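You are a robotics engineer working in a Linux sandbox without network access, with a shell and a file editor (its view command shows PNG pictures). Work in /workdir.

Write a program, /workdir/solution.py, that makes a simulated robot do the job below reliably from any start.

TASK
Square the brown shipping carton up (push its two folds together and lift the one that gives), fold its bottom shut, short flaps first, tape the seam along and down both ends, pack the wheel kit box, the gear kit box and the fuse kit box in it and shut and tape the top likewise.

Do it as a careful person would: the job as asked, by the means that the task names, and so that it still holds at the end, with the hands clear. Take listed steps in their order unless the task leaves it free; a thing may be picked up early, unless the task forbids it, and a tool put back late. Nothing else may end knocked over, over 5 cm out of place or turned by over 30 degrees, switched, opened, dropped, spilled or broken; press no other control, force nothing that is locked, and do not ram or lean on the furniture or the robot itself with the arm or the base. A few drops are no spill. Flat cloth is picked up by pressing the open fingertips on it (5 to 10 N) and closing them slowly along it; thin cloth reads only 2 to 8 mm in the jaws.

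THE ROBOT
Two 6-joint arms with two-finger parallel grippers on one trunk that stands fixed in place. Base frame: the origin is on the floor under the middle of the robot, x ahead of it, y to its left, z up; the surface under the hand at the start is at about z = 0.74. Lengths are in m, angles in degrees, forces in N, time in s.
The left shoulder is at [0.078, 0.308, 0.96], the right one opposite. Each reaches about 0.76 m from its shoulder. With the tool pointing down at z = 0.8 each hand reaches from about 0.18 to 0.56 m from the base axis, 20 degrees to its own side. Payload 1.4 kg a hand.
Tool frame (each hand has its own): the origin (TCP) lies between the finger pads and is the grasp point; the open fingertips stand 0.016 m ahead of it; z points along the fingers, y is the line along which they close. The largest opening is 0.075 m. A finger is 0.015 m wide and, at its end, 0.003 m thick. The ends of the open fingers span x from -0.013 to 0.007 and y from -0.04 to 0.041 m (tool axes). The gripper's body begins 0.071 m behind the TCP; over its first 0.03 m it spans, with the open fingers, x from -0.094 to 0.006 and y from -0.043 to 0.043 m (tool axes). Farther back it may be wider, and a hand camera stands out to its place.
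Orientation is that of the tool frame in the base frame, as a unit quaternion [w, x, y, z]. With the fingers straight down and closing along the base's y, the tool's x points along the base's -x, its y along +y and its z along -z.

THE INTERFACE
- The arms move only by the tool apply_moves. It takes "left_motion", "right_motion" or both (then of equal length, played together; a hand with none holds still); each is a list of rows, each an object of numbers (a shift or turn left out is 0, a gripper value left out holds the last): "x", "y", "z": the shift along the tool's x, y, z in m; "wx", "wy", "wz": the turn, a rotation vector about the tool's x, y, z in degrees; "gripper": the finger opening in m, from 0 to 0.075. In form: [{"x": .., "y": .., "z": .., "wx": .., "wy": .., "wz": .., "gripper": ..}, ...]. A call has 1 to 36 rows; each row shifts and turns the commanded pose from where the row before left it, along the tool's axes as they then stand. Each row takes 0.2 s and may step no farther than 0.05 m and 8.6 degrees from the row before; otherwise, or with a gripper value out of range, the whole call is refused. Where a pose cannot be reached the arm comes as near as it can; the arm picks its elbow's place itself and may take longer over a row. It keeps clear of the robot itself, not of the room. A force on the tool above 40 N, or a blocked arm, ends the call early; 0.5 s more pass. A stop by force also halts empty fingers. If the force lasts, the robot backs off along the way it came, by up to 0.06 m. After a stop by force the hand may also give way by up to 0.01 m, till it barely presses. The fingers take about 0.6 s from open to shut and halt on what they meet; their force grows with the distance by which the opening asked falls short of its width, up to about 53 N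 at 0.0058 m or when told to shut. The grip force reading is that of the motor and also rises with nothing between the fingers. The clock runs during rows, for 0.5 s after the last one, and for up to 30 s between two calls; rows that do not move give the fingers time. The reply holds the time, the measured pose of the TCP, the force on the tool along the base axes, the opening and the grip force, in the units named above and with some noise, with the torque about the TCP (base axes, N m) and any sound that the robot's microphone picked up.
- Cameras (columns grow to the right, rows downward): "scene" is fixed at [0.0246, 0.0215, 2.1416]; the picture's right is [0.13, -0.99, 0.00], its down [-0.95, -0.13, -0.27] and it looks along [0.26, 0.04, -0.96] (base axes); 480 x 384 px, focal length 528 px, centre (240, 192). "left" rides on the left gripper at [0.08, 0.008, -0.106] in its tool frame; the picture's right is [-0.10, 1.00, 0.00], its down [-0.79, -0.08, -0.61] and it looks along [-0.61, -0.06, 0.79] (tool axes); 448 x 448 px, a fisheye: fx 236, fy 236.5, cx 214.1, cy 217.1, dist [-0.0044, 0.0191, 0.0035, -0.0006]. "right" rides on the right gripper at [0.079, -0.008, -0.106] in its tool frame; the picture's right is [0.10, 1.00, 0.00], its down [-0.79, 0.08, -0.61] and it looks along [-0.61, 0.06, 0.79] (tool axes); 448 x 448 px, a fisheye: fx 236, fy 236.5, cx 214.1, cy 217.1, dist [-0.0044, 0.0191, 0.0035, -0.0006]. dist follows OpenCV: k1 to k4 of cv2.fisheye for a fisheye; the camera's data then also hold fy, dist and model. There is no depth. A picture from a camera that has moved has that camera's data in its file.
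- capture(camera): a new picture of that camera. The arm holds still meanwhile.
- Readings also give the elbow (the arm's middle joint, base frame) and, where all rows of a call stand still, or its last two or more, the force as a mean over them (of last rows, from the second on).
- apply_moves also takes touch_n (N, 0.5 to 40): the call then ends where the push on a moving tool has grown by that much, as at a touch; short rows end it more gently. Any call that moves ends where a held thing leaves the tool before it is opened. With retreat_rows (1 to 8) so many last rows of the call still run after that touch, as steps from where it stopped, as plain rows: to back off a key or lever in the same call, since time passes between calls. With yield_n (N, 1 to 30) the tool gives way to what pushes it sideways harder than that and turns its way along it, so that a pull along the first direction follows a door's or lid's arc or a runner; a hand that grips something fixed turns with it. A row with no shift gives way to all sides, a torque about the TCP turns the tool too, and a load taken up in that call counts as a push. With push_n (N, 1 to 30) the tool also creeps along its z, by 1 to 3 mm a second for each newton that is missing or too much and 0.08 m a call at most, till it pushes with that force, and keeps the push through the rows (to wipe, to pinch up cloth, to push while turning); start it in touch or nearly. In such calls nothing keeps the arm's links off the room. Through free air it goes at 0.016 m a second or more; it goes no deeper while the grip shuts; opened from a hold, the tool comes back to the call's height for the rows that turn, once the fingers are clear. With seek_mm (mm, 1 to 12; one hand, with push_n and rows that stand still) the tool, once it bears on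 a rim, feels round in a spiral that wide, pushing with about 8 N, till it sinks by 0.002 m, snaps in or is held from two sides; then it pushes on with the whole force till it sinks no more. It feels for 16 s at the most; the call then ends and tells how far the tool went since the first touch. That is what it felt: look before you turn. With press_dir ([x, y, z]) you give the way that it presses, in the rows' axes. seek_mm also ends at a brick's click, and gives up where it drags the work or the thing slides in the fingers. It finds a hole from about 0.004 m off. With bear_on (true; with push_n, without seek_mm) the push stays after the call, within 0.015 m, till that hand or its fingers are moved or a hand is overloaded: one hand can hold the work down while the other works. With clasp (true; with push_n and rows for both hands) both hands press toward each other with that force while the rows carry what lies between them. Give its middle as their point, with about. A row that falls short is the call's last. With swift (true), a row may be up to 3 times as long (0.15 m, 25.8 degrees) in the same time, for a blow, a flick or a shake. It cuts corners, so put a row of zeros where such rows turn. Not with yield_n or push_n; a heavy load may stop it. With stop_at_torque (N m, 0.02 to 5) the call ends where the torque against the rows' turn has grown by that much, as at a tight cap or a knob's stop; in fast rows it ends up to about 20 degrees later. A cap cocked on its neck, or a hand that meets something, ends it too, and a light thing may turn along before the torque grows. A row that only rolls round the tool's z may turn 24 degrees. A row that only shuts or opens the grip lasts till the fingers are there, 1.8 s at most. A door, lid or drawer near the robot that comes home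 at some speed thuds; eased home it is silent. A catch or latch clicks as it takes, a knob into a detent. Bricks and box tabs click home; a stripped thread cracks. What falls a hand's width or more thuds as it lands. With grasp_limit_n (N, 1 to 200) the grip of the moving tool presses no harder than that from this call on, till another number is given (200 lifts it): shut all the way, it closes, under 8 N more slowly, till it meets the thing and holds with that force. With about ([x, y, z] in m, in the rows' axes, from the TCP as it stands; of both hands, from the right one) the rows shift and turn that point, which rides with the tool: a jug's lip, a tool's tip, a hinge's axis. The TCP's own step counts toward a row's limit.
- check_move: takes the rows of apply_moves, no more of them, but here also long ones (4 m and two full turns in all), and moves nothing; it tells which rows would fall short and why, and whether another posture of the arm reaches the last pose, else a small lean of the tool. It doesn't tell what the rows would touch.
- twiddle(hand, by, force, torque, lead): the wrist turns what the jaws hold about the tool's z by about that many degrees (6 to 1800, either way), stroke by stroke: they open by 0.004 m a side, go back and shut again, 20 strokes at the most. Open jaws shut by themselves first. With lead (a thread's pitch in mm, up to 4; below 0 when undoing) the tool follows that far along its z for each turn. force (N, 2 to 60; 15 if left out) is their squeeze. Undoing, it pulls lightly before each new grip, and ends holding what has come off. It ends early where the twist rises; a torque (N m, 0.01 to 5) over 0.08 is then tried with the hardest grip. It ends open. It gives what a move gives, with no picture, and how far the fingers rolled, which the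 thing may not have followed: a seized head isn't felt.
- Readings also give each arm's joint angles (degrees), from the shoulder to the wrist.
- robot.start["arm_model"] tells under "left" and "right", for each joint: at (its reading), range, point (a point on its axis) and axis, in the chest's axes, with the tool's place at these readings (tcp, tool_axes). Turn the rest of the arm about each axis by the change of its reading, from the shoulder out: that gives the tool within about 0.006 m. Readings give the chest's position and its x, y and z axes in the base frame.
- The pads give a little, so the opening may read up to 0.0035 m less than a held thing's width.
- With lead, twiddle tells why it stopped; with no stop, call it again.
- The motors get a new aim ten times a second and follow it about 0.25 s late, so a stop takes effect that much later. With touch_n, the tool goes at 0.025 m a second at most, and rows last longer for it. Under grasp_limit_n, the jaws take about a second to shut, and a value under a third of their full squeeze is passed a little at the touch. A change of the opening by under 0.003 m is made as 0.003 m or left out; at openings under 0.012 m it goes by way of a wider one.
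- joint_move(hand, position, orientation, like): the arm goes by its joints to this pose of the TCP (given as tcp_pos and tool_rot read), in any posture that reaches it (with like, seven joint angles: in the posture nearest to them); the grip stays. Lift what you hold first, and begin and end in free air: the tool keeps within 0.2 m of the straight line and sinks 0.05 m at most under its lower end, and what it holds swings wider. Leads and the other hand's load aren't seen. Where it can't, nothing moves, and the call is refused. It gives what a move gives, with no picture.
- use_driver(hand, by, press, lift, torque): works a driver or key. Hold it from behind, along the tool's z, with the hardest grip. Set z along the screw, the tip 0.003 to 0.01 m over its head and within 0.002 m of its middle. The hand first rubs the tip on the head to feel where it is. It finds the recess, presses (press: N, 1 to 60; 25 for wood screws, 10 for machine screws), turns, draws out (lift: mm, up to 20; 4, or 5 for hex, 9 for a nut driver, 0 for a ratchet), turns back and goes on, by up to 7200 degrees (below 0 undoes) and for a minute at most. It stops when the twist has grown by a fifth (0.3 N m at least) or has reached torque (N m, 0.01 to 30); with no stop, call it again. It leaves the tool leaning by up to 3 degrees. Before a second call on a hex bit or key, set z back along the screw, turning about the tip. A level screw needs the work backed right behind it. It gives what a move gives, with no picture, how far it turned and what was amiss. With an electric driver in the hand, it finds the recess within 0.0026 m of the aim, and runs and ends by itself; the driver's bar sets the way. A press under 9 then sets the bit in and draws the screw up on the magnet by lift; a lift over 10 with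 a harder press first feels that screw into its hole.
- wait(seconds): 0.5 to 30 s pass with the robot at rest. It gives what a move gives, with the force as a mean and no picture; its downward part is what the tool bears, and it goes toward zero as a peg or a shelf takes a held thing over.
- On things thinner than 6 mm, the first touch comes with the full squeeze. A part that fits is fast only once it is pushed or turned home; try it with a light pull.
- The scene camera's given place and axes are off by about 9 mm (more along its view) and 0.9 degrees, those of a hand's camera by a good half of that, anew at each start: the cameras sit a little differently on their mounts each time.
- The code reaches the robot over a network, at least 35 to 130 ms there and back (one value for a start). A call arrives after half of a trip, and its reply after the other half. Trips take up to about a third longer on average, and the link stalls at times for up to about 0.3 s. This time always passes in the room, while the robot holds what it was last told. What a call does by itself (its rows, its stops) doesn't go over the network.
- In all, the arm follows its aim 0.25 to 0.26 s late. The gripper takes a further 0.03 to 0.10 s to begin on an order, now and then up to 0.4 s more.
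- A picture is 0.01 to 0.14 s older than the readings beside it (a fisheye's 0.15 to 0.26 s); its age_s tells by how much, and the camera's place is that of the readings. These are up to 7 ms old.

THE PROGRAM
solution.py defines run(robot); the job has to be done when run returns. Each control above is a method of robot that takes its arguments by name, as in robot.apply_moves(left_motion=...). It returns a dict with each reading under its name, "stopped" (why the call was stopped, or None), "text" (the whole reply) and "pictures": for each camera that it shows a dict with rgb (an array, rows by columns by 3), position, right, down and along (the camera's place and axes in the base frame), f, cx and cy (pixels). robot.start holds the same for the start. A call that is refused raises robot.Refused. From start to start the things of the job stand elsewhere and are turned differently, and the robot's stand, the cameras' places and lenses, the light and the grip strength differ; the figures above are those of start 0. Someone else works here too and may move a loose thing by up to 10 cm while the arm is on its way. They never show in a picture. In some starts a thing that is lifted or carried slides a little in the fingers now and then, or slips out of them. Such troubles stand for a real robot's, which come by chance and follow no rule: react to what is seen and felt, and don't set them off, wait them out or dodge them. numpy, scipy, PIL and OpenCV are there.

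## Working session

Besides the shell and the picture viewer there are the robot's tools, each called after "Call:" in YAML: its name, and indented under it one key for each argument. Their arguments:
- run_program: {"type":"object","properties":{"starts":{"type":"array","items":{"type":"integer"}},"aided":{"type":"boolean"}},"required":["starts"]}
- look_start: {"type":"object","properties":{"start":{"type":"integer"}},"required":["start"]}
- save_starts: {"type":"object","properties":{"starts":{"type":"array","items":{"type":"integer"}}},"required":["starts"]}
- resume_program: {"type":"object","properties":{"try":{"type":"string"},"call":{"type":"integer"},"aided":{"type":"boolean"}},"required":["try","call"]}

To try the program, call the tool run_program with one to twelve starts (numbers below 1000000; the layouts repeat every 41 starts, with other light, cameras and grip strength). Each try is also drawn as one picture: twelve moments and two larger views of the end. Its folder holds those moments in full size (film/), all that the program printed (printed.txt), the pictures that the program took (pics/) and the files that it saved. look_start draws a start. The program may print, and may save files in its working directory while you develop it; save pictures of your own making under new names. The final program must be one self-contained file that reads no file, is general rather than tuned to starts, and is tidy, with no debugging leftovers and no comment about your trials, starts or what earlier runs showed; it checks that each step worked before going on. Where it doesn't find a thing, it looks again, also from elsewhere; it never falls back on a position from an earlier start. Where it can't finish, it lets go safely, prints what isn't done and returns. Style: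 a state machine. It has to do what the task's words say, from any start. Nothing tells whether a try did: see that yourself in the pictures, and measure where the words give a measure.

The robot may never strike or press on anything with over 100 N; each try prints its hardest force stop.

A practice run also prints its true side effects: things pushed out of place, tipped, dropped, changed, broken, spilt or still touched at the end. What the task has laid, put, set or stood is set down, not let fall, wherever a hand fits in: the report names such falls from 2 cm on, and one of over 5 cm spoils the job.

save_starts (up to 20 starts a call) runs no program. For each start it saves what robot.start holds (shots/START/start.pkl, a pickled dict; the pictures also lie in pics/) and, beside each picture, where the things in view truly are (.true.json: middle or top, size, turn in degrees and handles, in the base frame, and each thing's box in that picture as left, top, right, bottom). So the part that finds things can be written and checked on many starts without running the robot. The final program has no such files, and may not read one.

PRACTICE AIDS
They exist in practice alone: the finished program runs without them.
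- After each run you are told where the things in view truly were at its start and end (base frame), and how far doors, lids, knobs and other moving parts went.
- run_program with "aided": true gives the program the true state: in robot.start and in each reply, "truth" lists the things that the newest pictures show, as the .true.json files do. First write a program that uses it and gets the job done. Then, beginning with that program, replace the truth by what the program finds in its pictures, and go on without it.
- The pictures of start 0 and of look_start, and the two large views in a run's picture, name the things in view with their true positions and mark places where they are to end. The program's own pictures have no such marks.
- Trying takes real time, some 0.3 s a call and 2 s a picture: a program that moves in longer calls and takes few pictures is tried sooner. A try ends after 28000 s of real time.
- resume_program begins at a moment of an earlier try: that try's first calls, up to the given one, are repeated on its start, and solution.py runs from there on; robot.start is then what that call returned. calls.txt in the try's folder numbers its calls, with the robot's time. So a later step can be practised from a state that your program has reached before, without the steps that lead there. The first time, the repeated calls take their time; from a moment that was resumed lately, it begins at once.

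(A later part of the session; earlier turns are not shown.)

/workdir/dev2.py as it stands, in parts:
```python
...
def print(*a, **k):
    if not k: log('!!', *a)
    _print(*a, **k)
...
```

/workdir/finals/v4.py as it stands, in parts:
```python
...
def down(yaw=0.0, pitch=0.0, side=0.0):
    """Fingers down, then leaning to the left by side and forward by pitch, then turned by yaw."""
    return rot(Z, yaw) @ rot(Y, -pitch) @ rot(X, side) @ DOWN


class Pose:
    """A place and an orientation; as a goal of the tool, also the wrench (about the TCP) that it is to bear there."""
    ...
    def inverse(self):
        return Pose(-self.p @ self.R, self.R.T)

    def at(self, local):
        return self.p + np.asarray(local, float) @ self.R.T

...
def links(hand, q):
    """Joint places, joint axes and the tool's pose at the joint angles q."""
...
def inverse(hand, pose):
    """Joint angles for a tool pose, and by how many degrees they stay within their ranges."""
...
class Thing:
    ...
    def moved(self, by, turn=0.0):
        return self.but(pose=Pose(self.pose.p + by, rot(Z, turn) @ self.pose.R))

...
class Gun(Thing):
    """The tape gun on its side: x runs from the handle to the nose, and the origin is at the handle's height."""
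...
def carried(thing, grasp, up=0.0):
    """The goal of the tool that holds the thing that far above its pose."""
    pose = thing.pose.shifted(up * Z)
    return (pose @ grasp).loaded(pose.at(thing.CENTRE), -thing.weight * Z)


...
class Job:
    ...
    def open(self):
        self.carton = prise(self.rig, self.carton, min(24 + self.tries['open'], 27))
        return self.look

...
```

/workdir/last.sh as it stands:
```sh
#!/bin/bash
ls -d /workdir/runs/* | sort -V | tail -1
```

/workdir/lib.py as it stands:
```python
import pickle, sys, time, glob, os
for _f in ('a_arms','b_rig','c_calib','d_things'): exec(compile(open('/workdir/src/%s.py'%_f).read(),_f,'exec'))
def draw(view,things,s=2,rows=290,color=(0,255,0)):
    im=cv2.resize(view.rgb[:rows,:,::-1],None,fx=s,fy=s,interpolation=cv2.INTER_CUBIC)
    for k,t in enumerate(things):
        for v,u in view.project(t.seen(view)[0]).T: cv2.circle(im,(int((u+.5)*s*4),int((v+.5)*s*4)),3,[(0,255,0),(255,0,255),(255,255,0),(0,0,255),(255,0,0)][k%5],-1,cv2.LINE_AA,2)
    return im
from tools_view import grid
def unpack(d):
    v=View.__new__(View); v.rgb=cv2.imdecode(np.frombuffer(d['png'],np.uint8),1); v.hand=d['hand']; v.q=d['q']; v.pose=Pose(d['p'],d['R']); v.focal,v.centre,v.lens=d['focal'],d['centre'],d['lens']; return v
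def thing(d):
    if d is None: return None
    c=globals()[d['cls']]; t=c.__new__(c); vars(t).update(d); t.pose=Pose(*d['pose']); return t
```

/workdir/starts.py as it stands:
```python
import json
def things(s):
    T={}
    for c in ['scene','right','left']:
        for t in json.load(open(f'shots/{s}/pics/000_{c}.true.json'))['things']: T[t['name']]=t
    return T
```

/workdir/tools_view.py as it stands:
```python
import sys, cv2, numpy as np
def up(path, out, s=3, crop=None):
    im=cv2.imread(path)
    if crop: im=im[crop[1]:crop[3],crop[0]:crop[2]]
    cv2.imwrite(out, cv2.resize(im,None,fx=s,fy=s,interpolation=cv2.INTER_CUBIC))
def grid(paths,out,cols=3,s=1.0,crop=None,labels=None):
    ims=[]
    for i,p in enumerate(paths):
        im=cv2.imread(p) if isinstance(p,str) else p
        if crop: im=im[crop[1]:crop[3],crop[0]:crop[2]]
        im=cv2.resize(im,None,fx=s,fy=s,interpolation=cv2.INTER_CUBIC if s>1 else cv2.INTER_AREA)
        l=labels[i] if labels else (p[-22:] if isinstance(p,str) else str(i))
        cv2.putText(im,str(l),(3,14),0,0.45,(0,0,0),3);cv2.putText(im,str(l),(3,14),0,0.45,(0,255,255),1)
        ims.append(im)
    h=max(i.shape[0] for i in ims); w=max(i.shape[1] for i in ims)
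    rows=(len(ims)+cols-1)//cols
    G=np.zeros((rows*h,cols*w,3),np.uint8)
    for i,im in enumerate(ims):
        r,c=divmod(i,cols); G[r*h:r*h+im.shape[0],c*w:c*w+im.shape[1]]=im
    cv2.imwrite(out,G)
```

```bash
cd /workdir; export OMP_NUM_THREADS=1; cat > t_lay.py <<'E'
import glob,itertools,numpy as np,multiprocessing
from starts import things
A={}; exec(open('finals/v4.py').read(),A)
B={}; exec(''.join(open(f).read() for f in sorted(glob.glob('src/?_*.py'))),B)
for s in range(41):
    T=things(s)
    g=[t for n,t in T.items() if 'gun' in n or 'dispenser' in n]
    w=T.get('wheel kit box')
    if not g or not w: print(s,'missing',[n for n in T if 'carton' not in n]); continue
    print(s,w['centre'][:2],[(t['name'],t.get('centre'),t.get('yaw')) for t in g], np.round(np.array(g[0]['centre'])-w['centre'],3)[:2])
E
python t_lay.py
```

```text
0 missing ['wheel kit box', 'gear kit box', 'fuse kit box', 'oak board', 'battery lead', 'sanding block']
1 missing ['wheel kit box', 'gear kit box', 'fuse kit box', 'oak board', 'sanding block', 'battery lead']
2 missing ['wheel kit box', 'gear kit box', 'fuse kit box', 'oak board', 'battery lead', 'sanding block']
3 missing ['wheel kit box', 'gear kit box', 'fuse kit box', 'oak board', 'sanding block', 'battery lead']
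4 [0.475, 0.135] [('heat gun switch', [0.71, 0.53, 0.9], None)] [0.235 0.395]
5 missing ['wheel kit box', 'gear kit box', 'fuse kit box', 'oak board', 'battery lead', 'sanding block']
6 missing ['wheel kit box', 'gear kit box', 'fuse kit box', 'order board', 'sanding block', 'oak board']
7 missing ['wheel kit box', 'gear kit box', 'fuse kit box', 'order board', 'oak board', 'sanding block']
8 missing ['wheel kit box', 'gear kit box', 'fuse kit box', 'oak board', 'sanding block', 'battery lead']
9 missing ['wheel kit box', 'gear kit box', 'fuse kit box', 'oak board', 'battery lead', 'sanding block']
10 missing ['wheel kit box', 'gear kit box', 'fuse kit box', 'oak board', 'sanding block', 'battery lead', 'order board']
11 missing ['wheel kit box', 'gear kit box', 'fuse kit box', 'oak board', 'battery lead', 'sanding block']
12 missing ['wheel kit box', 'gear kit box', 'fuse kit box', 'oak board', 'sanding block', 'battery lead']
13 missing ['wheel kit box', 'gear kit box', 'fuse kit box', 'oak board', 'battery lead', 'sanding block']
14 missing ['wheel kit box', 'gear kit box', 'fuse kit box', 'oak board', 'battery lead', 'sanding block']
15 missing ['wheel kit box', 'gear kit box', 'fuse kit box', 'oak board', 'battery lead', 'sanding block']
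16 missing ['wheel kit box', 'gear kit box', 'fuse kit box', 'order board', 'oak board', 'sanding block']
17 missing ['wheel kit box', 'gear kit box', 'fuse kit box', 'oak board', 'battery lead', 'sanding block']
18 missing ['wheel kit box', 'gear kit box', 'fuse kit box', 'oak board', 'battery lead', 'sanding block']
19 missing ['wheel kit box', 'gear kit box', 'fuse kit box', 'oak board', 'battery lead', 'sanding block']
20 missing ['wheel kit box', 'gear kit box', 'fuse kit box', 'oak board', 'battery lead', 'sanding block']
21 missing ['wheel kit box', 'gear kit box', 'fuse kit box', 'order board', 'oak board', 'sanding block']
22 missing ['wheel kit box', 'gear kit box', 'fuse kit box', 'order board', 'sanding block', 'oak board']
23 missing ['wheel kit box', 'gear kit box', 'fuse kit box', 'oak board', 'battery lead', 'sanding block']
24 missing ['wheel kit box', 'gear kit box', 'fuse kit box', 'oak board', 'battery lead', 'sanding block']
25 missing ['wheel kit box', 'gear kit box', 'fuse kit box', 'oak board', 'battery lead', 'sanding block']
26 missing ['wheel kit box', 'gear kit box', 'fuse kit box', 'oak board', 'battery lead', 'sanding block']
27 missing ['wheel kit box', 'gear kit box', 'fuse kit box', 'oak board', 'sanding block', 'battery lead']
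28 missing ['wheel kit box', 'gear kit box', 'fuse kit box', 'oak board', 'battery lead', 'sanding block']
29 missing ['wheel kit box', 'gear kit box', 'fuse kit box', 'oak board', 'battery lead', 'sanding block']
30 missing ['wheel kit box', 'gear kit box', 'fuse kit box', 'oak board', 'battery lead', 'sanding block']
31 missing ['wheel kit box', 'gear kit box', 'fuse kit box', 'oak board', 'battery lead', 'sanding block']
32 missing ['wheel kit box', 'gear kit box', 'fuse kit box', 'oak board', 'battery lead', 'sanding block']
33 missing ['wheel kit box', 'gear kit box', 'fuse kit box', 'oak board', 'sanding block', 'battery lead']
34 missing ['wheel kit box', 'gear kit box', 'fuse kit box', 'oak board', 'battery lead', 'sanding block']
35 missing ['wheel kit box', 'gear kit box', 'fuse kit box', 'order board', 'oak board', 'sanding block']
36 missing ['wheel kit box', 'gear kit box', 'fuse kit box', 'oak board', 'battery lead', 'sanding block']
37 missing ['wheel kit box', 'gear kit box', 'fuse kit box', 'oak board', 'battery lead', 'sanding block', 'order board']
38 missing ['wheel kit box', 'gear kit box', 'fuse kit box', 'order board', 'oak board', 'sanding block']
39 missing ['wheel kit box', 'gear kit box', 'fuse kit box', 'order board', 'sanding block', 'oak board']
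40 missing ['wheel kit box', 'gear kit box', 'fuse kit box', 'order board', 'sanding block', 'oak board']
```

```bash
cd /workdir; ls runs/085_start207; ls runs | awk -F_ '{print $1}' | sort | uniq -c | awk '$1>3' | tr '\n' ' '; cat ends.sh
```

```text
calls.txt
film
film.png
pics
printed.txt
solution.py
      4 032       4 045       4 056       4 063       8 064       8 068      12 071      12 076      12 077       4 078      12 081       8 084      12 085 python3 -c "
from tools_view import *
import glob,subprocess
d=subprocess.check_output('./last.sh').decode().strip()
p=[sorted(glob.glob(d+'/pics/*%s.png'%c))[-1] for c in ('left','right','scene')]
grid(p,'v/a.png',3,1)"
```

```bash
cd /workdir; export OMP_NUM_THREADS=1; cat > t_lay.py <<'E'
import glob,itertools,numpy as np,multiprocessing
from starts import things
A={}; exec(open('finals/v4.py').read(),A)
exec(''.join(open(f).read() for f in sorted(glob.glob('src/?_*.py'))))
def bulges(goal):
    points, axes, _ = links('right', inverse('right', goal)[0])
    return np.vstack([points[4] - 0.075 * axes[4], goal.at([(0.08, 0, -0.106), (-0.08, 0, -0.09)])])
for wx,wy,dx,dy,yaw in [(0.475, 0.135, 0.08, -0.74, 25),(0.575, 0.135, 0, -0.74, 25),(0.575, 0.135, 0.08, -0.74, 25),(0.575, 0.185, 0.08, -0.74, 25),(0.575, 0.135, 0.08, -0.72, 25),(0.575, 0.135, 0.08, -0.74, 15)]:
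    wall=wy-0.885
    g=Gun().moved(np.array([wx+dx,wy+dy,0.]),yaw)
    print(wx,wy,dx,dy,yaw)
    for tool in [down(0, pitch) for pitch in range(10, 51, 10)] + [down(180, pitch) for pitch in (-20, -35)]:
        goal=carried(g,Pose(Gun.GRIP,tool),0.012)
        print('   ',round(inverse('right',goal)[1],1),(bulges(goal)[:,1]-wall).round(3))
W=set()
for s in range(41):
    w=things(s).get('wheel kit box'); W.add(tuple(w['centre'][:2]))
print(sorted(W))
E
python t_lay.py; cat data.py | head -40
```

```text
0.475 0.135 0.08 -0.74 25
    -38.3 [0.093 0.067 0.135]
    -18.5 [0.067 0.061 0.127]
    -15.2 [0.042 0.057 0.119]
    13.6 [0.028 0.054 0.11 ]
    24.8 [0.016 0.052 0.101]
    7.1 [0.013 0.125 0.064]
    8.5 [-0.003  0.11   0.059]
0.575 0.135 0 -0.74 25
    -54.3 [0.103 0.067 0.135]
    -33.8 [0.078 0.061 0.127]
    -15.2 [0.052 0.057 0.119]
    -2.9 [0.029 0.054 0.11 ]
    15.9 [0.018 0.052 0.101]
    -15.2 [0.015 0.125 0.064]
    6.5 [-0.002  0.11   0.059]
0.575 0.135 0.08 -0.74 25
    -120.8 [0.138 0.067 0.135]
    -97.5 [0.114 0.061 0.127]
    -75.2 [0.091 0.057 0.119]
    -54.2 [0.068 0.054 0.11 ]
    -34.6 [0.046 0.052 0.101]
    -57.7 [0.056 0.125 0.064]
    -35.4 [0.028 0.11  0.059]
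0.575 0.185 0.08 -0.74 25
    -96.3 [0.124 0.067 0.135]
    -70.6 [0.1   0.061 0.127]
    -45.9 [0.076 0.057 0.119]
    -22.4 [0.052 0.054 0.11 ]
    -15.2 [0.029 0.052 0.101]
    -25.8 [0.039 0.125 0.064]
    -15.2 [0.008 0.11  0.059]
0.575 0.135 0.08 -0.72 25
    -110.6 [0.152 0.087 0.155]
    -86.4 [0.128 0.081 0.147]
    -63.1 [0.104 0.077 0.139]
    -41.2 [0.081 0.074 0.13 ]
    -20.7 [0.059 0.072 0.121]
    -44.7 [0.069 0.145 0.084]
    -21.0 [0.04  0.13  0.079]
0.575 0.135 0.08 -0.74 15
    -112.4 [0.138 0.09  0.132]
    -83.0 [0.117 0.087 0.127]
    -54.4 [0.095 0.084 0.122]
    -27.0 [0.073 0.082 0.117]
    -15.2 [0.053 0.081 0.111]
    -29.9 [0.063 0.126 0.088]
    -12.5 [0.036 0.117 0.085]
[(0.375, 0.235), (0.375, 0.285), (0.425, 0.135), (0.425, 0.185), (0.425, 0.235), (0.425, 0.285), (0.475, 0.085), (0.475, 0.135), (0.475, 0.185), (0.475, 0.235), (0.475, 0.285), (0.525, 0.085), (0.525, 0.135), (0.525, 0.185), (0.525, 0.235), (0.575, 0.135)]
"""all carton looks with truth"""
exec(open('/workdir/lib.py').read())
def looks(pattern='0*',cls='Carton'):
    out=[]
    for f in sorted(glob.glob('/workdir/runs/%s/looks.pkl'%pattern)):
        last=None
        for l in pickle.load(open(f,'rb')):
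            if l['prior']['cls']!=cls or not l['true']: continue
            t=thing(l['true'])
            if l['how']=='refined' and l['views']: out.append(dict(name='%s#%d'%(f.split('/')[-2].replace('_start','s'),l['n']),packed=l['views'],prior=thing(l['prior']),true=t,last=last,seen=thing(l['seen'])))
            last=t
    return out
def views(l): return [unpack(v) for v in l['packed']]
def level(t):
    R=rot(Z,t.yaw-90)@rot(Y,90*t.turns)@Carton().pose.R
    return t.but(pose=Pose(t.pose.p,R)).rested() if t.spread>10 else t.but(pose=Pose([*t.pose.p[:2],TABLE+0.0065],R))
def f0(v): return '['+' '.join('%d'%round(a) for a in v)+']'
def tell(t): return 'y%.0f t%d sp%.0f '%(t.yaw,t.turns,t.spread)+''.join(f0(f) if np.abs(f).max()>4 else '-' for f in t.flaps)
```

```bash
cd /workdir; cat src/?_*.py > solution.py; cmp solution.py finals/v5.py && echo same
```

```text
same
```

Call:
run_program:
  starts: [246,247,249,251,254,255,256,258,259,261,263,264]

```text
start 246: the program ran to its end; ended at 1399 s after 579 calls; force stops 0; side effects: none; picture: runs/094_start246/film.png
truly, at the start (base frame, m): brown shipping carton middle [0.444, -0.206, 0.742], turned -105.0 degrees; wheel kit box middle [0.425, 0.135, 0.765], turned -90.0 degrees; brown shipping carton inside top [0.401, -0.195, 0.818], turned -105.0 degrees; gear kit box middle [0.517, 0.135, 0.768], turned -90.0 degrees; fuse kit box middle [0.337, 0.135, 0.762], turned -90.0 degrees; oak board middle [0.35, 0.39, 0.865], turned -90.0 degrees; battery lead middle [0.444, 0.573, 0.854], turned -90.0 degrees; battery lead middle [0.48, 0.573, 0.854], turned -90.0 degrees; brown shipping carton back wall middle [0.406, -0.351, 0.751], turned to 178.0 degrees (shut 90.0, open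 0.0); sanding block middle [0.51, 0.35, 0.865], turned -90.0 degrees; brown shipping carton back bottom flap middle [0.32, -0.328, 0.751], turned to 0.0 degrees (shut 90.0, open 0.0); brown shipping carton back top flap middle [0.492, -0.374, 0.751], turned to 0.0 degrees (shut 90.0, open 0.0); brown shipping carton front bottom flap middle [0.359, -0.183, 0.742], turned to 0.0 degrees (shut 90.0, open 0.0); brown shipping carton left wall middle [0.453, -0.172, 0.748], turned to 2.0 degrees (shut 90.0, open 0.0); brown shipping carton left bottom flap middle [0.371, -0.15, 0.748], turned to 0.0 degrees (shut 90.0, open 0.0); brown shipping carton front top flap middle [0.53, -0.229, 0.742], turned to 0.0 degrees (shut 90.0, open 0.0)
truly, at the end (base frame, m): brown shipping carton middle [0.503, -0.094, 0.792], turned -48.0 degrees; brown shipping carton left top flap middle [0.397, -0.092, 0.839], turned to 90.0 degrees (shut 90.0, open 0.0); brown shipping carton back top flap middle [0.419, -0.174, 0.843], turned to 90.3 degrees (shut 90.0, open 0.0); brown shipping carton front top flap middle [0.474, -0.12, 0.843], turned to 90.3 degrees (shut 90.0, open 0.0); brown shipping carton left wall middle [0.371, -0.064, 0.792], turned to 89.2 degrees (shut 90.0, open 0.0); brown shipping carton right top flap middle [0.496, -0.202, 0.839], turned to 90.0 degrees (shut 90.0, open 0.0); brown shipping carton back wall middle [0.39, -0.199, 0.792], turned to 90.8 degrees (shut 90.0, open 0.0); brown shipping carton right wall middle [0.522, -0.23, 0.792], turned to 89.2 degrees (shut 90.0, open 0.0); order board middle [0.425, 0.135, 0.744], turned -90.0 degrees; carton leaflet middle [0.698, -0.027, 0.873], turned -87.0 degrees; sanding block middle [0.51, 0.35,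 0.865], turned -90.0 degrees
truly, parts that move: brown shipping carton back wall turns from 90 (shut) to 0 (open) degrees: 178 at the start, 45 to 178 on the way, 90.8 at the end; brown shipping carton back bottom flap turns from 90 (shut) to 0 (open) degrees: 0 at the start, -4.5 to 90.5 on the way, 90 at the end; brown shipping carton back top flap turns from 90 (shut) to 0 (open) degrees: 0 at the start, -1.8 to 90.3 on the way, 90.3 at the end; brown shipping carton front bottom flap turns from 90 (shut) to 0 (open) degrees: 0 at the start, -1.9 to 90.5 on the way, 90 at the end; brown shipping carton left wall turns from 90 (shut) to 0 (open) degrees: 2 at the start, 2 to 135 on the way, 89.2 at the end; brown shipping carton left bottom flap turns from 90 (shut) to 0 (open) degrees: 0 at the start, 0 to 162.7 on the way, 89.7 at the end; brown shipping carton front top flap turns from 90 (shut) to 0 (open) degrees: 0 at the start, -3.3 to 90.3 on the way, 90.3 at the end; brown shipping carton left top flap turns from 90 (shut) to 0 (open) degrees: 0 at the start, -0.9 to 146.2 on the way, 90 at the end
pack: the fingers missed the gear kit box
pack: something is in the way of the fuse kit box
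tape: stopped in row 7 (right hand): the held thing left the tool; the commanded pose is now the measured one
put_back: stopped in row 8 (right hand): the arm was blocked; the commanded pose is now the measured one
put_back: stopped in row 3 (right hand): the arm was blocked; the commanded pose is now the measured one
put_back: stopped in row 32 (right hand): the arm was blocked; the commanded pose is now the measured one
put_back: stopped in row 5 (right hand): the arm was blocked (forearm on something outside); the commanded pose is now the measured one
put_back: stopped in row 4 (right hand): the arm was blocked (forearm on something outside); the commanded pose is now the measured one
put_back: stopped in row 4 (right hand): the arm was blocked (forearm on something outside); the commanded pose is now the measured one
Not done: putting the tape gun back

start 247: the program ran to its end; ended at 1352 s after 564 calls; force stops 0; side effects: none; picture: runs/094_start247/film.png
truly, at the start (base frame, m): brown shipping carton middle [0.371, -0.18, 0.742], turned -62.0 degrees; wheel kit box middle [0.425, 0.185, 0.765], turned -90.0 degrees; brown shipping carton inside top [0.332, -0.201, 0.818], turned -62.0 degrees; gear kit box middle [0.517, 0.185, 0.768], turned -90.0 degrees; fuse kit box middle [0.337, 0.185, 0.762], turned -90.0 degrees; brown shipping carton back wall middle [0.442, -0.312, 0.751], turned to 178.0 degrees (shut 90.0, open 0.0); brown shipping carton back bottom flap middle [0.363, -0.354, 0.751], turned to 0.0 degrees (shut 90.0, open 0.0); brown shipping carton back top flap middle [0.52, -0.271, 0.751], turned to 0.0 degrees (shut 90.0, open 0.0); order board middle [0.425, 0.185, 0.744], turned -90.0 degrees; brown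 shipping carton front bottom flap middle [0.293, -0.222, 0.742], turned to 0.0 degrees (shut 90.0, open 0.0); brown shipping carton left wall middle [0.355, -0.149, 0.748], turned to 2.0 degrees (shut 90.0, open 0.0); brown shipping carton left bottom flap middle [0.28, -0.189, 0.748], turned to 0.0 degrees (shut 90.0, open 0.0); brown shipping carton front top flap middle [0.449, -0.138, 0.742], turned to 0.0 degrees (shut 90.0, open 0.0); brown shipping carton left top flap middle [0.429, -0.109, 0.748], turned to 0.0 degrees (shut 90.0, open 0.0); red tape gun middle [0.501, -0.535, 0.769], turned 10.0 degrees; oak board middle [0.35, 0.44, 0.865], turned -90.0 degrees
truly, at the end (base frame, m): brown shipping carton middle [0.498, -0.111, 0.792], turned -49.0 degrees; brown shipping carton left top flap middle [0.392, -0.105, 0.839], turned to 90.0 degrees (shut 90.0, open 0.0); brown shipping carton back top flap middle [0.411, -0.187, 0.843], turned to 90.3 degrees (shut 90.0, open 0.0); brown shipping carton front top flap middle [0.469, -0.136, 0.843], turned to 90.3 degrees (shut 90.0, open 0.0); brown shipping carton left wall middle [0.367, -0.077, 0.792], turned to 89.8 degrees (shut 90.0, open 0.0); brown shipping carton right top flap middle [0.488, -0.217, 0.839], turned to 90.0 degrees (shut 90.0, open 0.0); brown shipping carton back wall middle [0.382, -0.212, 0.792], turned to 90.2 degrees (shut 90.0, open 0.0); brown shipping carton right wall middle [0.513, -0.246, 0.792], turned to 89.8 degrees (shut 90.0, open 0.0); carton leaflet middle [0.686, 0.043, 0.873], turned -88.0 degrees; order board middle [0.425, 0.185, 0.744], turned -90.0 degrees
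truly, parts that move: brown shipping carton back wall turns from 90 (shut) to 0 (open) degrees: 178 at the start, 45 to 178 on the way, 90.2 at the end; brown shipping carton back bottom flap turns from 90 (shut) to 0 (open) degrees: 0 at the start, -1.7 to 90.8 on the way, 90 at the end; brown shipping carton back top flap turns from 90 (shut) to 0 (open) degrees: 0 at the start, -1.5 to 90.3 on the way, 90.3 at the end; brown shipping carton front bottom flap turns from 90 (shut) to 0 (open) degrees: 0 at the start, -1.1 to 90.8 on the way, 90 at the end; brown shipping carton left wall turns from 90 (shut) to 0 (open) degrees: 2 at the start, 2 to 135 on the way, 89.8 at the end; brown shipping carton left bottom flap turns from 90 (shut) to 0 (open) degrees: 0 at the start, 0 to 163.9 on the way, 89.7 at the end; brown shipping carton front top flap turns from 90 (shut) to 0 (open) degrees: 0 at the start, -2 to 90.3 on the way, 90.3 at the end; brown shipping carton left top flap turns from 90 (shut) to 0 (open) degrees: 0 at the start, 0 to 146.2 on the way, 90 at the end
tape: the tape has not taken on the end wall

start 249: the program ran to its end; ended at 1257 s after 532 calls; force stops 0; side effects: none; picture: runs/094_start249/film.png
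truly, at the start (base frame, m): brown shipping carton middle [0.446, -0.193, 0.742], turned -76.0 degrees; wheel kit box middle [0.475, 0.185, 0.765], turned -90.0 degrees; brown shipping carton inside top [0.402, -0.204, 0.818], turned -76.0 degrees; gear kit box middle [0.567, 0.185, 0.768], turned -90.0 degrees; fuse kit box middle [0.387, 0.185, 0.762], turned -90.0 degrees; oak board middle [0.4, 0.44, 0.865], turned -90.0 degrees; brown shipping carton left bottom flap middle [0.355, -0.179, 0.748], turned to 0.0 degrees (shut 90.0, open 0.0); brown shipping carton front bottom flap middle [0.359, -0.214, 0.742], turned to 0.0 degrees (shut 90.0, open 0.0); brown shipping carton left wall middle [0.438, -0.159, 0.748], turned to 2.0 degrees (shut 90.0, open 0.0); sanding block middle [0.56, 0.4, 0.865], turned -90.0 degrees; battery lead middle [0.494, 0.623, 0.854], turned -90.0 degrees; battery lead middle [0.53, 0.623, 0.854], turned -90.0 degrees; brown shipping carton back bottom flap middle [0.395, -0.36, 0.751], turned to 0.0 degrees (shut 90.0, open 0.0); brown shipping carton left top flap middle [0.52, -0.139, 0.748], turned to 0.0 degrees (shut 90.0, open 0.0); brown shipping carton front top flap middle [0.532, -0.172, 0.742], turned to 0.0 degrees (shut 90.0, open 0.0); brown shipping carton back wall middle [0.481, -0.339, 0.751], turned to 178.0 degrees (shut 90.0, open 0.0)
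truly, at the end (base frame, m): brown shipping carton middle [0.498, -0.103, 0.792], turned -50.0 degrees; brown shipping carton left top flap middle [0.393, -0.096, 0.839], turned to 90.1 degrees (shut 90.0, open 0.0); brown shipping carton back top flap middle [0.411, -0.178, 0.843], turned to 90.3 degrees (shut 90.0, open 0.0); brown shipping carton front top flap middle [0.469, -0.127, 0.843], turned to 90.3 degrees (shut 90.0, open 0.0); brown shipping carton left wall middle [0.368, -0.067, 0.792], turned to 89.2 degrees (shut 90.0, open 0.0); brown shipping carton right top flap middle [0.487, -0.21, 0.839], turned to 90.0 degrees (shut 90.0, open 0.0); brown shipping carton back wall middle [0.381, -0.203, 0.792], turned to 90.8 degrees (shut 90.0, open 0.0); brown shipping carton right wall middle [0.511, -0.239, 0.792], turned to 89.2 degrees (shut 90.0, open 0.0); order board middle [0.475, 0.185, 0.744], turned -90.0 degrees; carton leaflet middle [0.752, 0.002, 0.873], turned -94.0 degrees
truly, parts that move: brown shipping carton left bottom flap turns from 90 (shut) to 0 (open) degrees: 0 at the start, 0 to 163.3 on the way, 89.7 at the end; brown shipping carton front bottom flap turns from 90 (shut) to 0 (open) degrees: 0 at the start, 0 to 90.5 on the way, 90 at the end; brown shipping carton left wall turns from 90 (shut) to 0 (open) degrees: 2 at the start, 2 to 135 on the way, 89.2 at the end; brown shipping carton back bottom flap turns from 90 (shut) to 0 (open) degrees: 0 at the start, -3.9 to 90.5 on the way, 90 at the end; brown shipping carton left top flap turns from 90 (shut) to 0 (open) degrees: 0 at the start, -4.5 to 146.3 on the way, 90.1 at the end; brown shipping carton front top flap turns from 90 (shut) to 0 (open) degrees: 0 at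 the start, -1.4 to 90.3 on the way, 90.3 at the end; brown shipping carton back wall turns from 90 (shut) to 0 (open) degrees: 178 at the start, 45 to 178 on the way, 90.8 at the end; brown shipping carton back top flap turns from 90 (shut) to 0 (open) degrees: 0 at the start, -2 to 90.3 on the way, 90.3 at the end
pack: the wheel kit box is no longer where it was

start 251: the program ran to its end; ended at 1218 s after 531 calls; force stops 0; side effects: none; picture: runs/094_start251/film.png
truly, at the start (base frame, m): brown shipping carton middle [0.512, -0.101, 0.742], turned -81.0 degrees; wheel kit box middle [0.475, 0.235, 0.765], turned -90.0 degrees; brown shipping carton inside top [0.468, -0.108, 0.818], turned -81.0 degrees; gear kit box middle [0.567, 0.235, 0.768], turned -90.0 degrees; fuse kit box middle [0.387, 0.235, 0.762], turned -90.0 degrees; oak board middle [0.4, 0.49, 0.865], turned -90.0 degrees; brown shipping carton left bottom flap middle [0.423, -0.08, 0.748], turned to 0.0 degrees (shut 90.0, open 0.0); brown shipping carton front bottom flap middle [0.424, -0.115, 0.742], turned to 0.0 degrees (shut 90.0, open 0.0); brown shipping carton left wall middle [0.507, -0.067, 0.748], turned to 2.0 degrees (shut 90.0, open 0.0); brown shipping carton back bottom flap middle [0.447, -0.263, 0.751], turned to 0.0 degrees (shut 90.0, open 0.0); brown shipping carton back wall middle [0.535, -0.25, 0.751], turned to 178.0 degrees (shut 90.0, open 0.0); sanding block middle [0.56, 0.45, 0.865], turned -90.0 degrees; brown shipping carton left top flap middle [0.591, -0.054, 0.748], turned to 0.0 degrees (shut 90.0, open 0.0); brown shipping carton front top flap middle [0.6, -0.088, 0.742], turned to 0.0 degrees (shut 90.0, open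 0.0); battery lead middle [0.53, 0.673, 0.854], turned -90.0 degrees; brown shipping carton back top flap middle [0.623, -0.236, 0.751], turned to 0.0 degrees (shut 90.0, open 0.0)
truly, at the end (base frame, m): brown shipping carton middle [0.504, -0.081, 0.792], turned -46.0 degrees; brown shipping carton left top flap middle [0.399, -0.081, 0.839], turned to 90.0 degrees (shut 90.0, open 0.0); brown shipping carton back top flap middle [0.422, -0.162, 0.843], turned to 90.3 degrees (shut 90.0, open 0.0); brown shipping carton front top flap middle [0.477, -0.107, 0.843], turned to 90.3 degrees (shut 90.0, open 0.0); brown shipping carton left wall middle [0.372, -0.054, 0.792], turned to 89.4 degrees (shut 90.0, open 0.0); brown shipping carton right top flap middle [0.5, -0.188, 0.839], turned to 90.0 degrees (shut 90.0, open 0.0); brown shipping carton back wall middle [0.395, -0.188, 0.792], turned to 90.6 degrees (shut 90.0, open 0.0); brown shipping carton right wall middle [0.527, -0.215, 0.792], turned to 89.4 degrees (shut 90.0, open 0.0); order board middle [0.475, 0.235, 0.744], turned -90.0 degrees; red tape gun middle [0.506, -0.471, 0.769], turned 17.0 degrees
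truly, parts that move: brown shipping carton left bottom flap turns from 90 (shut) to 0 (open) degrees: 0 at the start, 0 to 162.6 on the way, 89.7 at the end; brown shipping carton front bottom flap turns from 90 (shut) to 0 (open) degrees: 0 at the start, -1.6 to 90.6 on the way, 90 at the end; brown shipping carton left wall turns from 90 (shut) to 0 (open) degrees: 2 at the start, 2 to 135 on the way, 89.4 at the end; brown shipping carton back bottom flap turns from 90 (shut) to 0 (open) degrees: 0 at the start, -1.5 to 90.5 on the way, 90 at the end; brown shipping carton back wall turns from 90 (shut) to 0 (open) degrees: 178 at the start, 45 to 178 on the way, 90.6 at the end; brown shipping carton left top flap turns from 90 (shut) to 0 (open) degrees: 0 at the start, 0 to 146.2 on the way, 90 at the end; brown shipping carton front top flap turns from 90 (shut) to 0 (open) degrees: 0 at the start, -0.4 to 90.3 on the way, 90.3 at the end; brown shipping carton back top flap turns from 90 (shut) to 0 (open) degrees: 0 at the start, -1.8 to 90.3 on the way, 90.3 at the end
pack: the fuse kit box is no longer where it was

start 254: the program ran to its end; ended at 1410 s after 545 calls; force stops 0; side effects: none; picture: runs/094_start254/film.png
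truly, at the start (base frame, m): brown shipping carton middle [0.517, -0.105, 0.742], turned -82.0 degrees; wheel kit box middle [0.525, 0.235, 0.765], turned -90.0 degrees; brown shipping carton inside top [0.473, -0.111, 0.818], turned -82.0 degrees; gear kit box middle [0.617, 0.235, 0.768], turned -90.0 degrees; fuse kit box middle [0.437, 0.235, 0.762], turned -90.0 degrees; oak board middle [0.45, 0.49, 0.865], turned -90.0 degrees; brown shipping carton left bottom flap middle [0.428, -0.082, 0.748], turned to 0.0 degrees (shut 90.0, open 0.0); brown shipping carton front bottom flap middle [0.429, -0.117, 0.742], turned to 0.0 degrees (shut 90.0, open 0.0); brown shipping carton back bottom flap middle [0.449, -0.265, 0.751], turned to 0.0 degrees (shut 90.0, open 0.0); battery lead middle [0.544, 0.673, 0.854], turned -90.0 degrees; brown shipping carton left wall middle [0.513, -0.07, 0.748], turned to 2.0 degrees (shut 90.0, open 0.0); sanding block middle [0.61, 0.45, 0.865], turned -90.0 degrees; battery lead middle [0.58, 0.673, 0.854], turned -90.0 degrees; brown shipping carton back wall middle [0.537, -0.254, 0.751], turned to 178.0 degrees (shut 90.0, open 0.0); brown shipping carton left top flap middle [0.597, -0.059, 0.748], turned to 0.0 degrees (shut 90.0, open 0.0); brown shipping carton front top flap middle [0.605, -0.093, 0.742], turned to 0.0 degrees (shut 90.0, open 0.0)
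truly, at the end (base frame, m): brown shipping carton middle [0.511, -0.109, 0.792], turned -51.0 degrees; brown shipping carton left top flap middle [0.406, -0.1, 0.839], turned to 90.0 degrees (shut 90.0, open 0.0); brown shipping carton back top flap middle [0.422, -0.183, 0.843], turned to 90.3 degrees (shut 90.0, open 0.0); brown shipping carton front top flap middle [0.481, -0.133, 0.843], turned to 90.3 degrees (shut 90.0, open 0.0); brown shipping carton left wall middle [0.381, -0.071, 0.792], turned to 89.2 degrees (shut 90.0, open 0.0); brown shipping carton right top flap middle [0.497, -0.216, 0.839], turned to 90.0 degrees (shut 90.0, open 0.0); brown shipping carton back wall middle [0.392, -0.207, 0.792], turned to 90.8 degrees (shut 90.0, open 0.0); brown shipping carton right wall middle [0.521, -0.246, 0.792], turned to 89.2 degrees (shut 90.0, open 0.0); order board middle [0.525, 0.235, 0.744], turned -90.0 degrees
truly, parts that move: brown shipping carton left bottom flap turns from 90 (shut) to 0 (open) degrees: 0 at the start, 0 to 162.8 on the way, 89.7 at the end; brown shipping carton front bottom flap turns from 90 (shut) to 0 (open) degrees: 0 at the start, -0.2 to 90.5 on the way, 90 at the end; brown shipping carton back bottom flap turns from 90 (shut) to 0 (open) degrees: 0 at the start, 0 to 90.5 on the way, 90 at the end; brown shipping carton left wall turns from 90 (shut) to 0 (open) degrees: 2 at the start, 2 to 135 on the way, 89.2 at the end; brown shipping carton back wall turns from 90 (shut) to 0 (open) degrees: 178 at the start, 45 to 178 on the way, 90.8 at the end; brown shipping carton left top flap turns from 90 (shut) to 0 (open) degrees: 0 at the start, 0 to 146.3 on the way, 90 at the end; brown shipping carton front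 top flap turns from 90 (shut) to 0 (open) degrees: 0 at the start, -1.5 to 90.3 on the way, 90.3 at the end; brown shipping carton back top flap turns from 90 (shut) to 0 (open) degrees: 0 at the start, -1.8 to 90.3 on the way, 90.3 at the end
pack: the carton is not to be seen
look: the carton is not to be seen
look: the carton is not to be seen

start 255: the program ran to its end; ended at 1160 s after 494 calls; force stops 0; side effects: none; picture: runs/094_start255/film.png
truly, at the start (base frame, m): brown shipping carton middle [0.402, -0.155, 0.742], turned -96.0 degrees; wheel kit box middle [0.425, 0.185, 0.765], turned -90.0 degrees; brown shipping carton inside top [0.358, -0.15, 0.818], turned -96.0 degrees; gear kit box middle [0.517, 0.185, 0.768], turned -90.0 degrees; fuse kit box middle [0.337, 0.185, 0.762], turned -90.0 degrees; oak board middle [0.35, 0.44, 0.865], turned -90.0 degrees; battery lead middle [0.444, 0.623, 0.854], turned -90.0 degrees; brown shipping carton back wall middle [0.388, -0.304, 0.751], turned to 178.0 degrees (shut 90.0, open 0.0); battery lead middle [0.48, 0.623, 0.854], turned -90.0 degrees; brown shipping carton back top flap middle [0.476, -0.313, 0.751], turned to 0.0 degrees (shut 90.0, open 0.0); sanding block middle [0.51, 0.4, 0.865], turned -90.0 degrees; brown shipping carton back bottom flap middle [0.299, -0.295, 0.751], turned to 0.0 degrees (shut 90.0, open 0.0); brown shipping carton front top flap middle [0.491, -0.163, 0.742], turned to 0.0 degrees (shut 90.0, open 0.0); brown shipping carton left wall middle [0.406, -0.12, 0.748], turned to 2.0 degrees (shut 90.0, open 0.0); brown shipping carton front bottom flap middle [0.314, -0.146, 0.742], turned to 0.0 degrees (shut 90.0, open 0.0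); brown shipping carton left top flap middle [0.49, -0.128, 0.748], turned to 0.0 degrees (shut 90.0, open 0.0)
truly, at the end (base frame, m): brown shipping carton middle [0.49, -0.098, 0.792], turned -50.0 degrees; brown shipping carton left top flap middle [0.384, -0.091, 0.839], turned to 90.1 degrees (shut 90.0, open 0.0); brown shipping carton back top flap middle [0.402, -0.173, 0.843], turned to 90.3 degrees (shut 90.0, open 0.0); brown shipping carton front top flap middle [0.46, -0.123, 0.843], turned to 90.3 degrees (shut 90.0, open 0.0); brown shipping carton left wall middle [0.359, -0.062, 0.792], turned to 89.3 degrees (shut 90.0, open 0.0); brown shipping carton right top flap middle [0.478, -0.205, 0.839], turned to 90.0 degrees (shut 90.0, open 0.0); brown shipping carton back wall middle [0.372, -0.198, 0.792], turned to 90.7 degrees (shut 90.0, open 0.0); brown shipping carton right wall middle [0.502, -0.234, 0.792], turned to 89.3 degrees (shut 90.0, open 0.0); order board middle [0.425, 0.185, 0.744], turned -90.0 degrees; carton leaflet middle [0.691, -0.004, 0.873], turned -88.0 degrees
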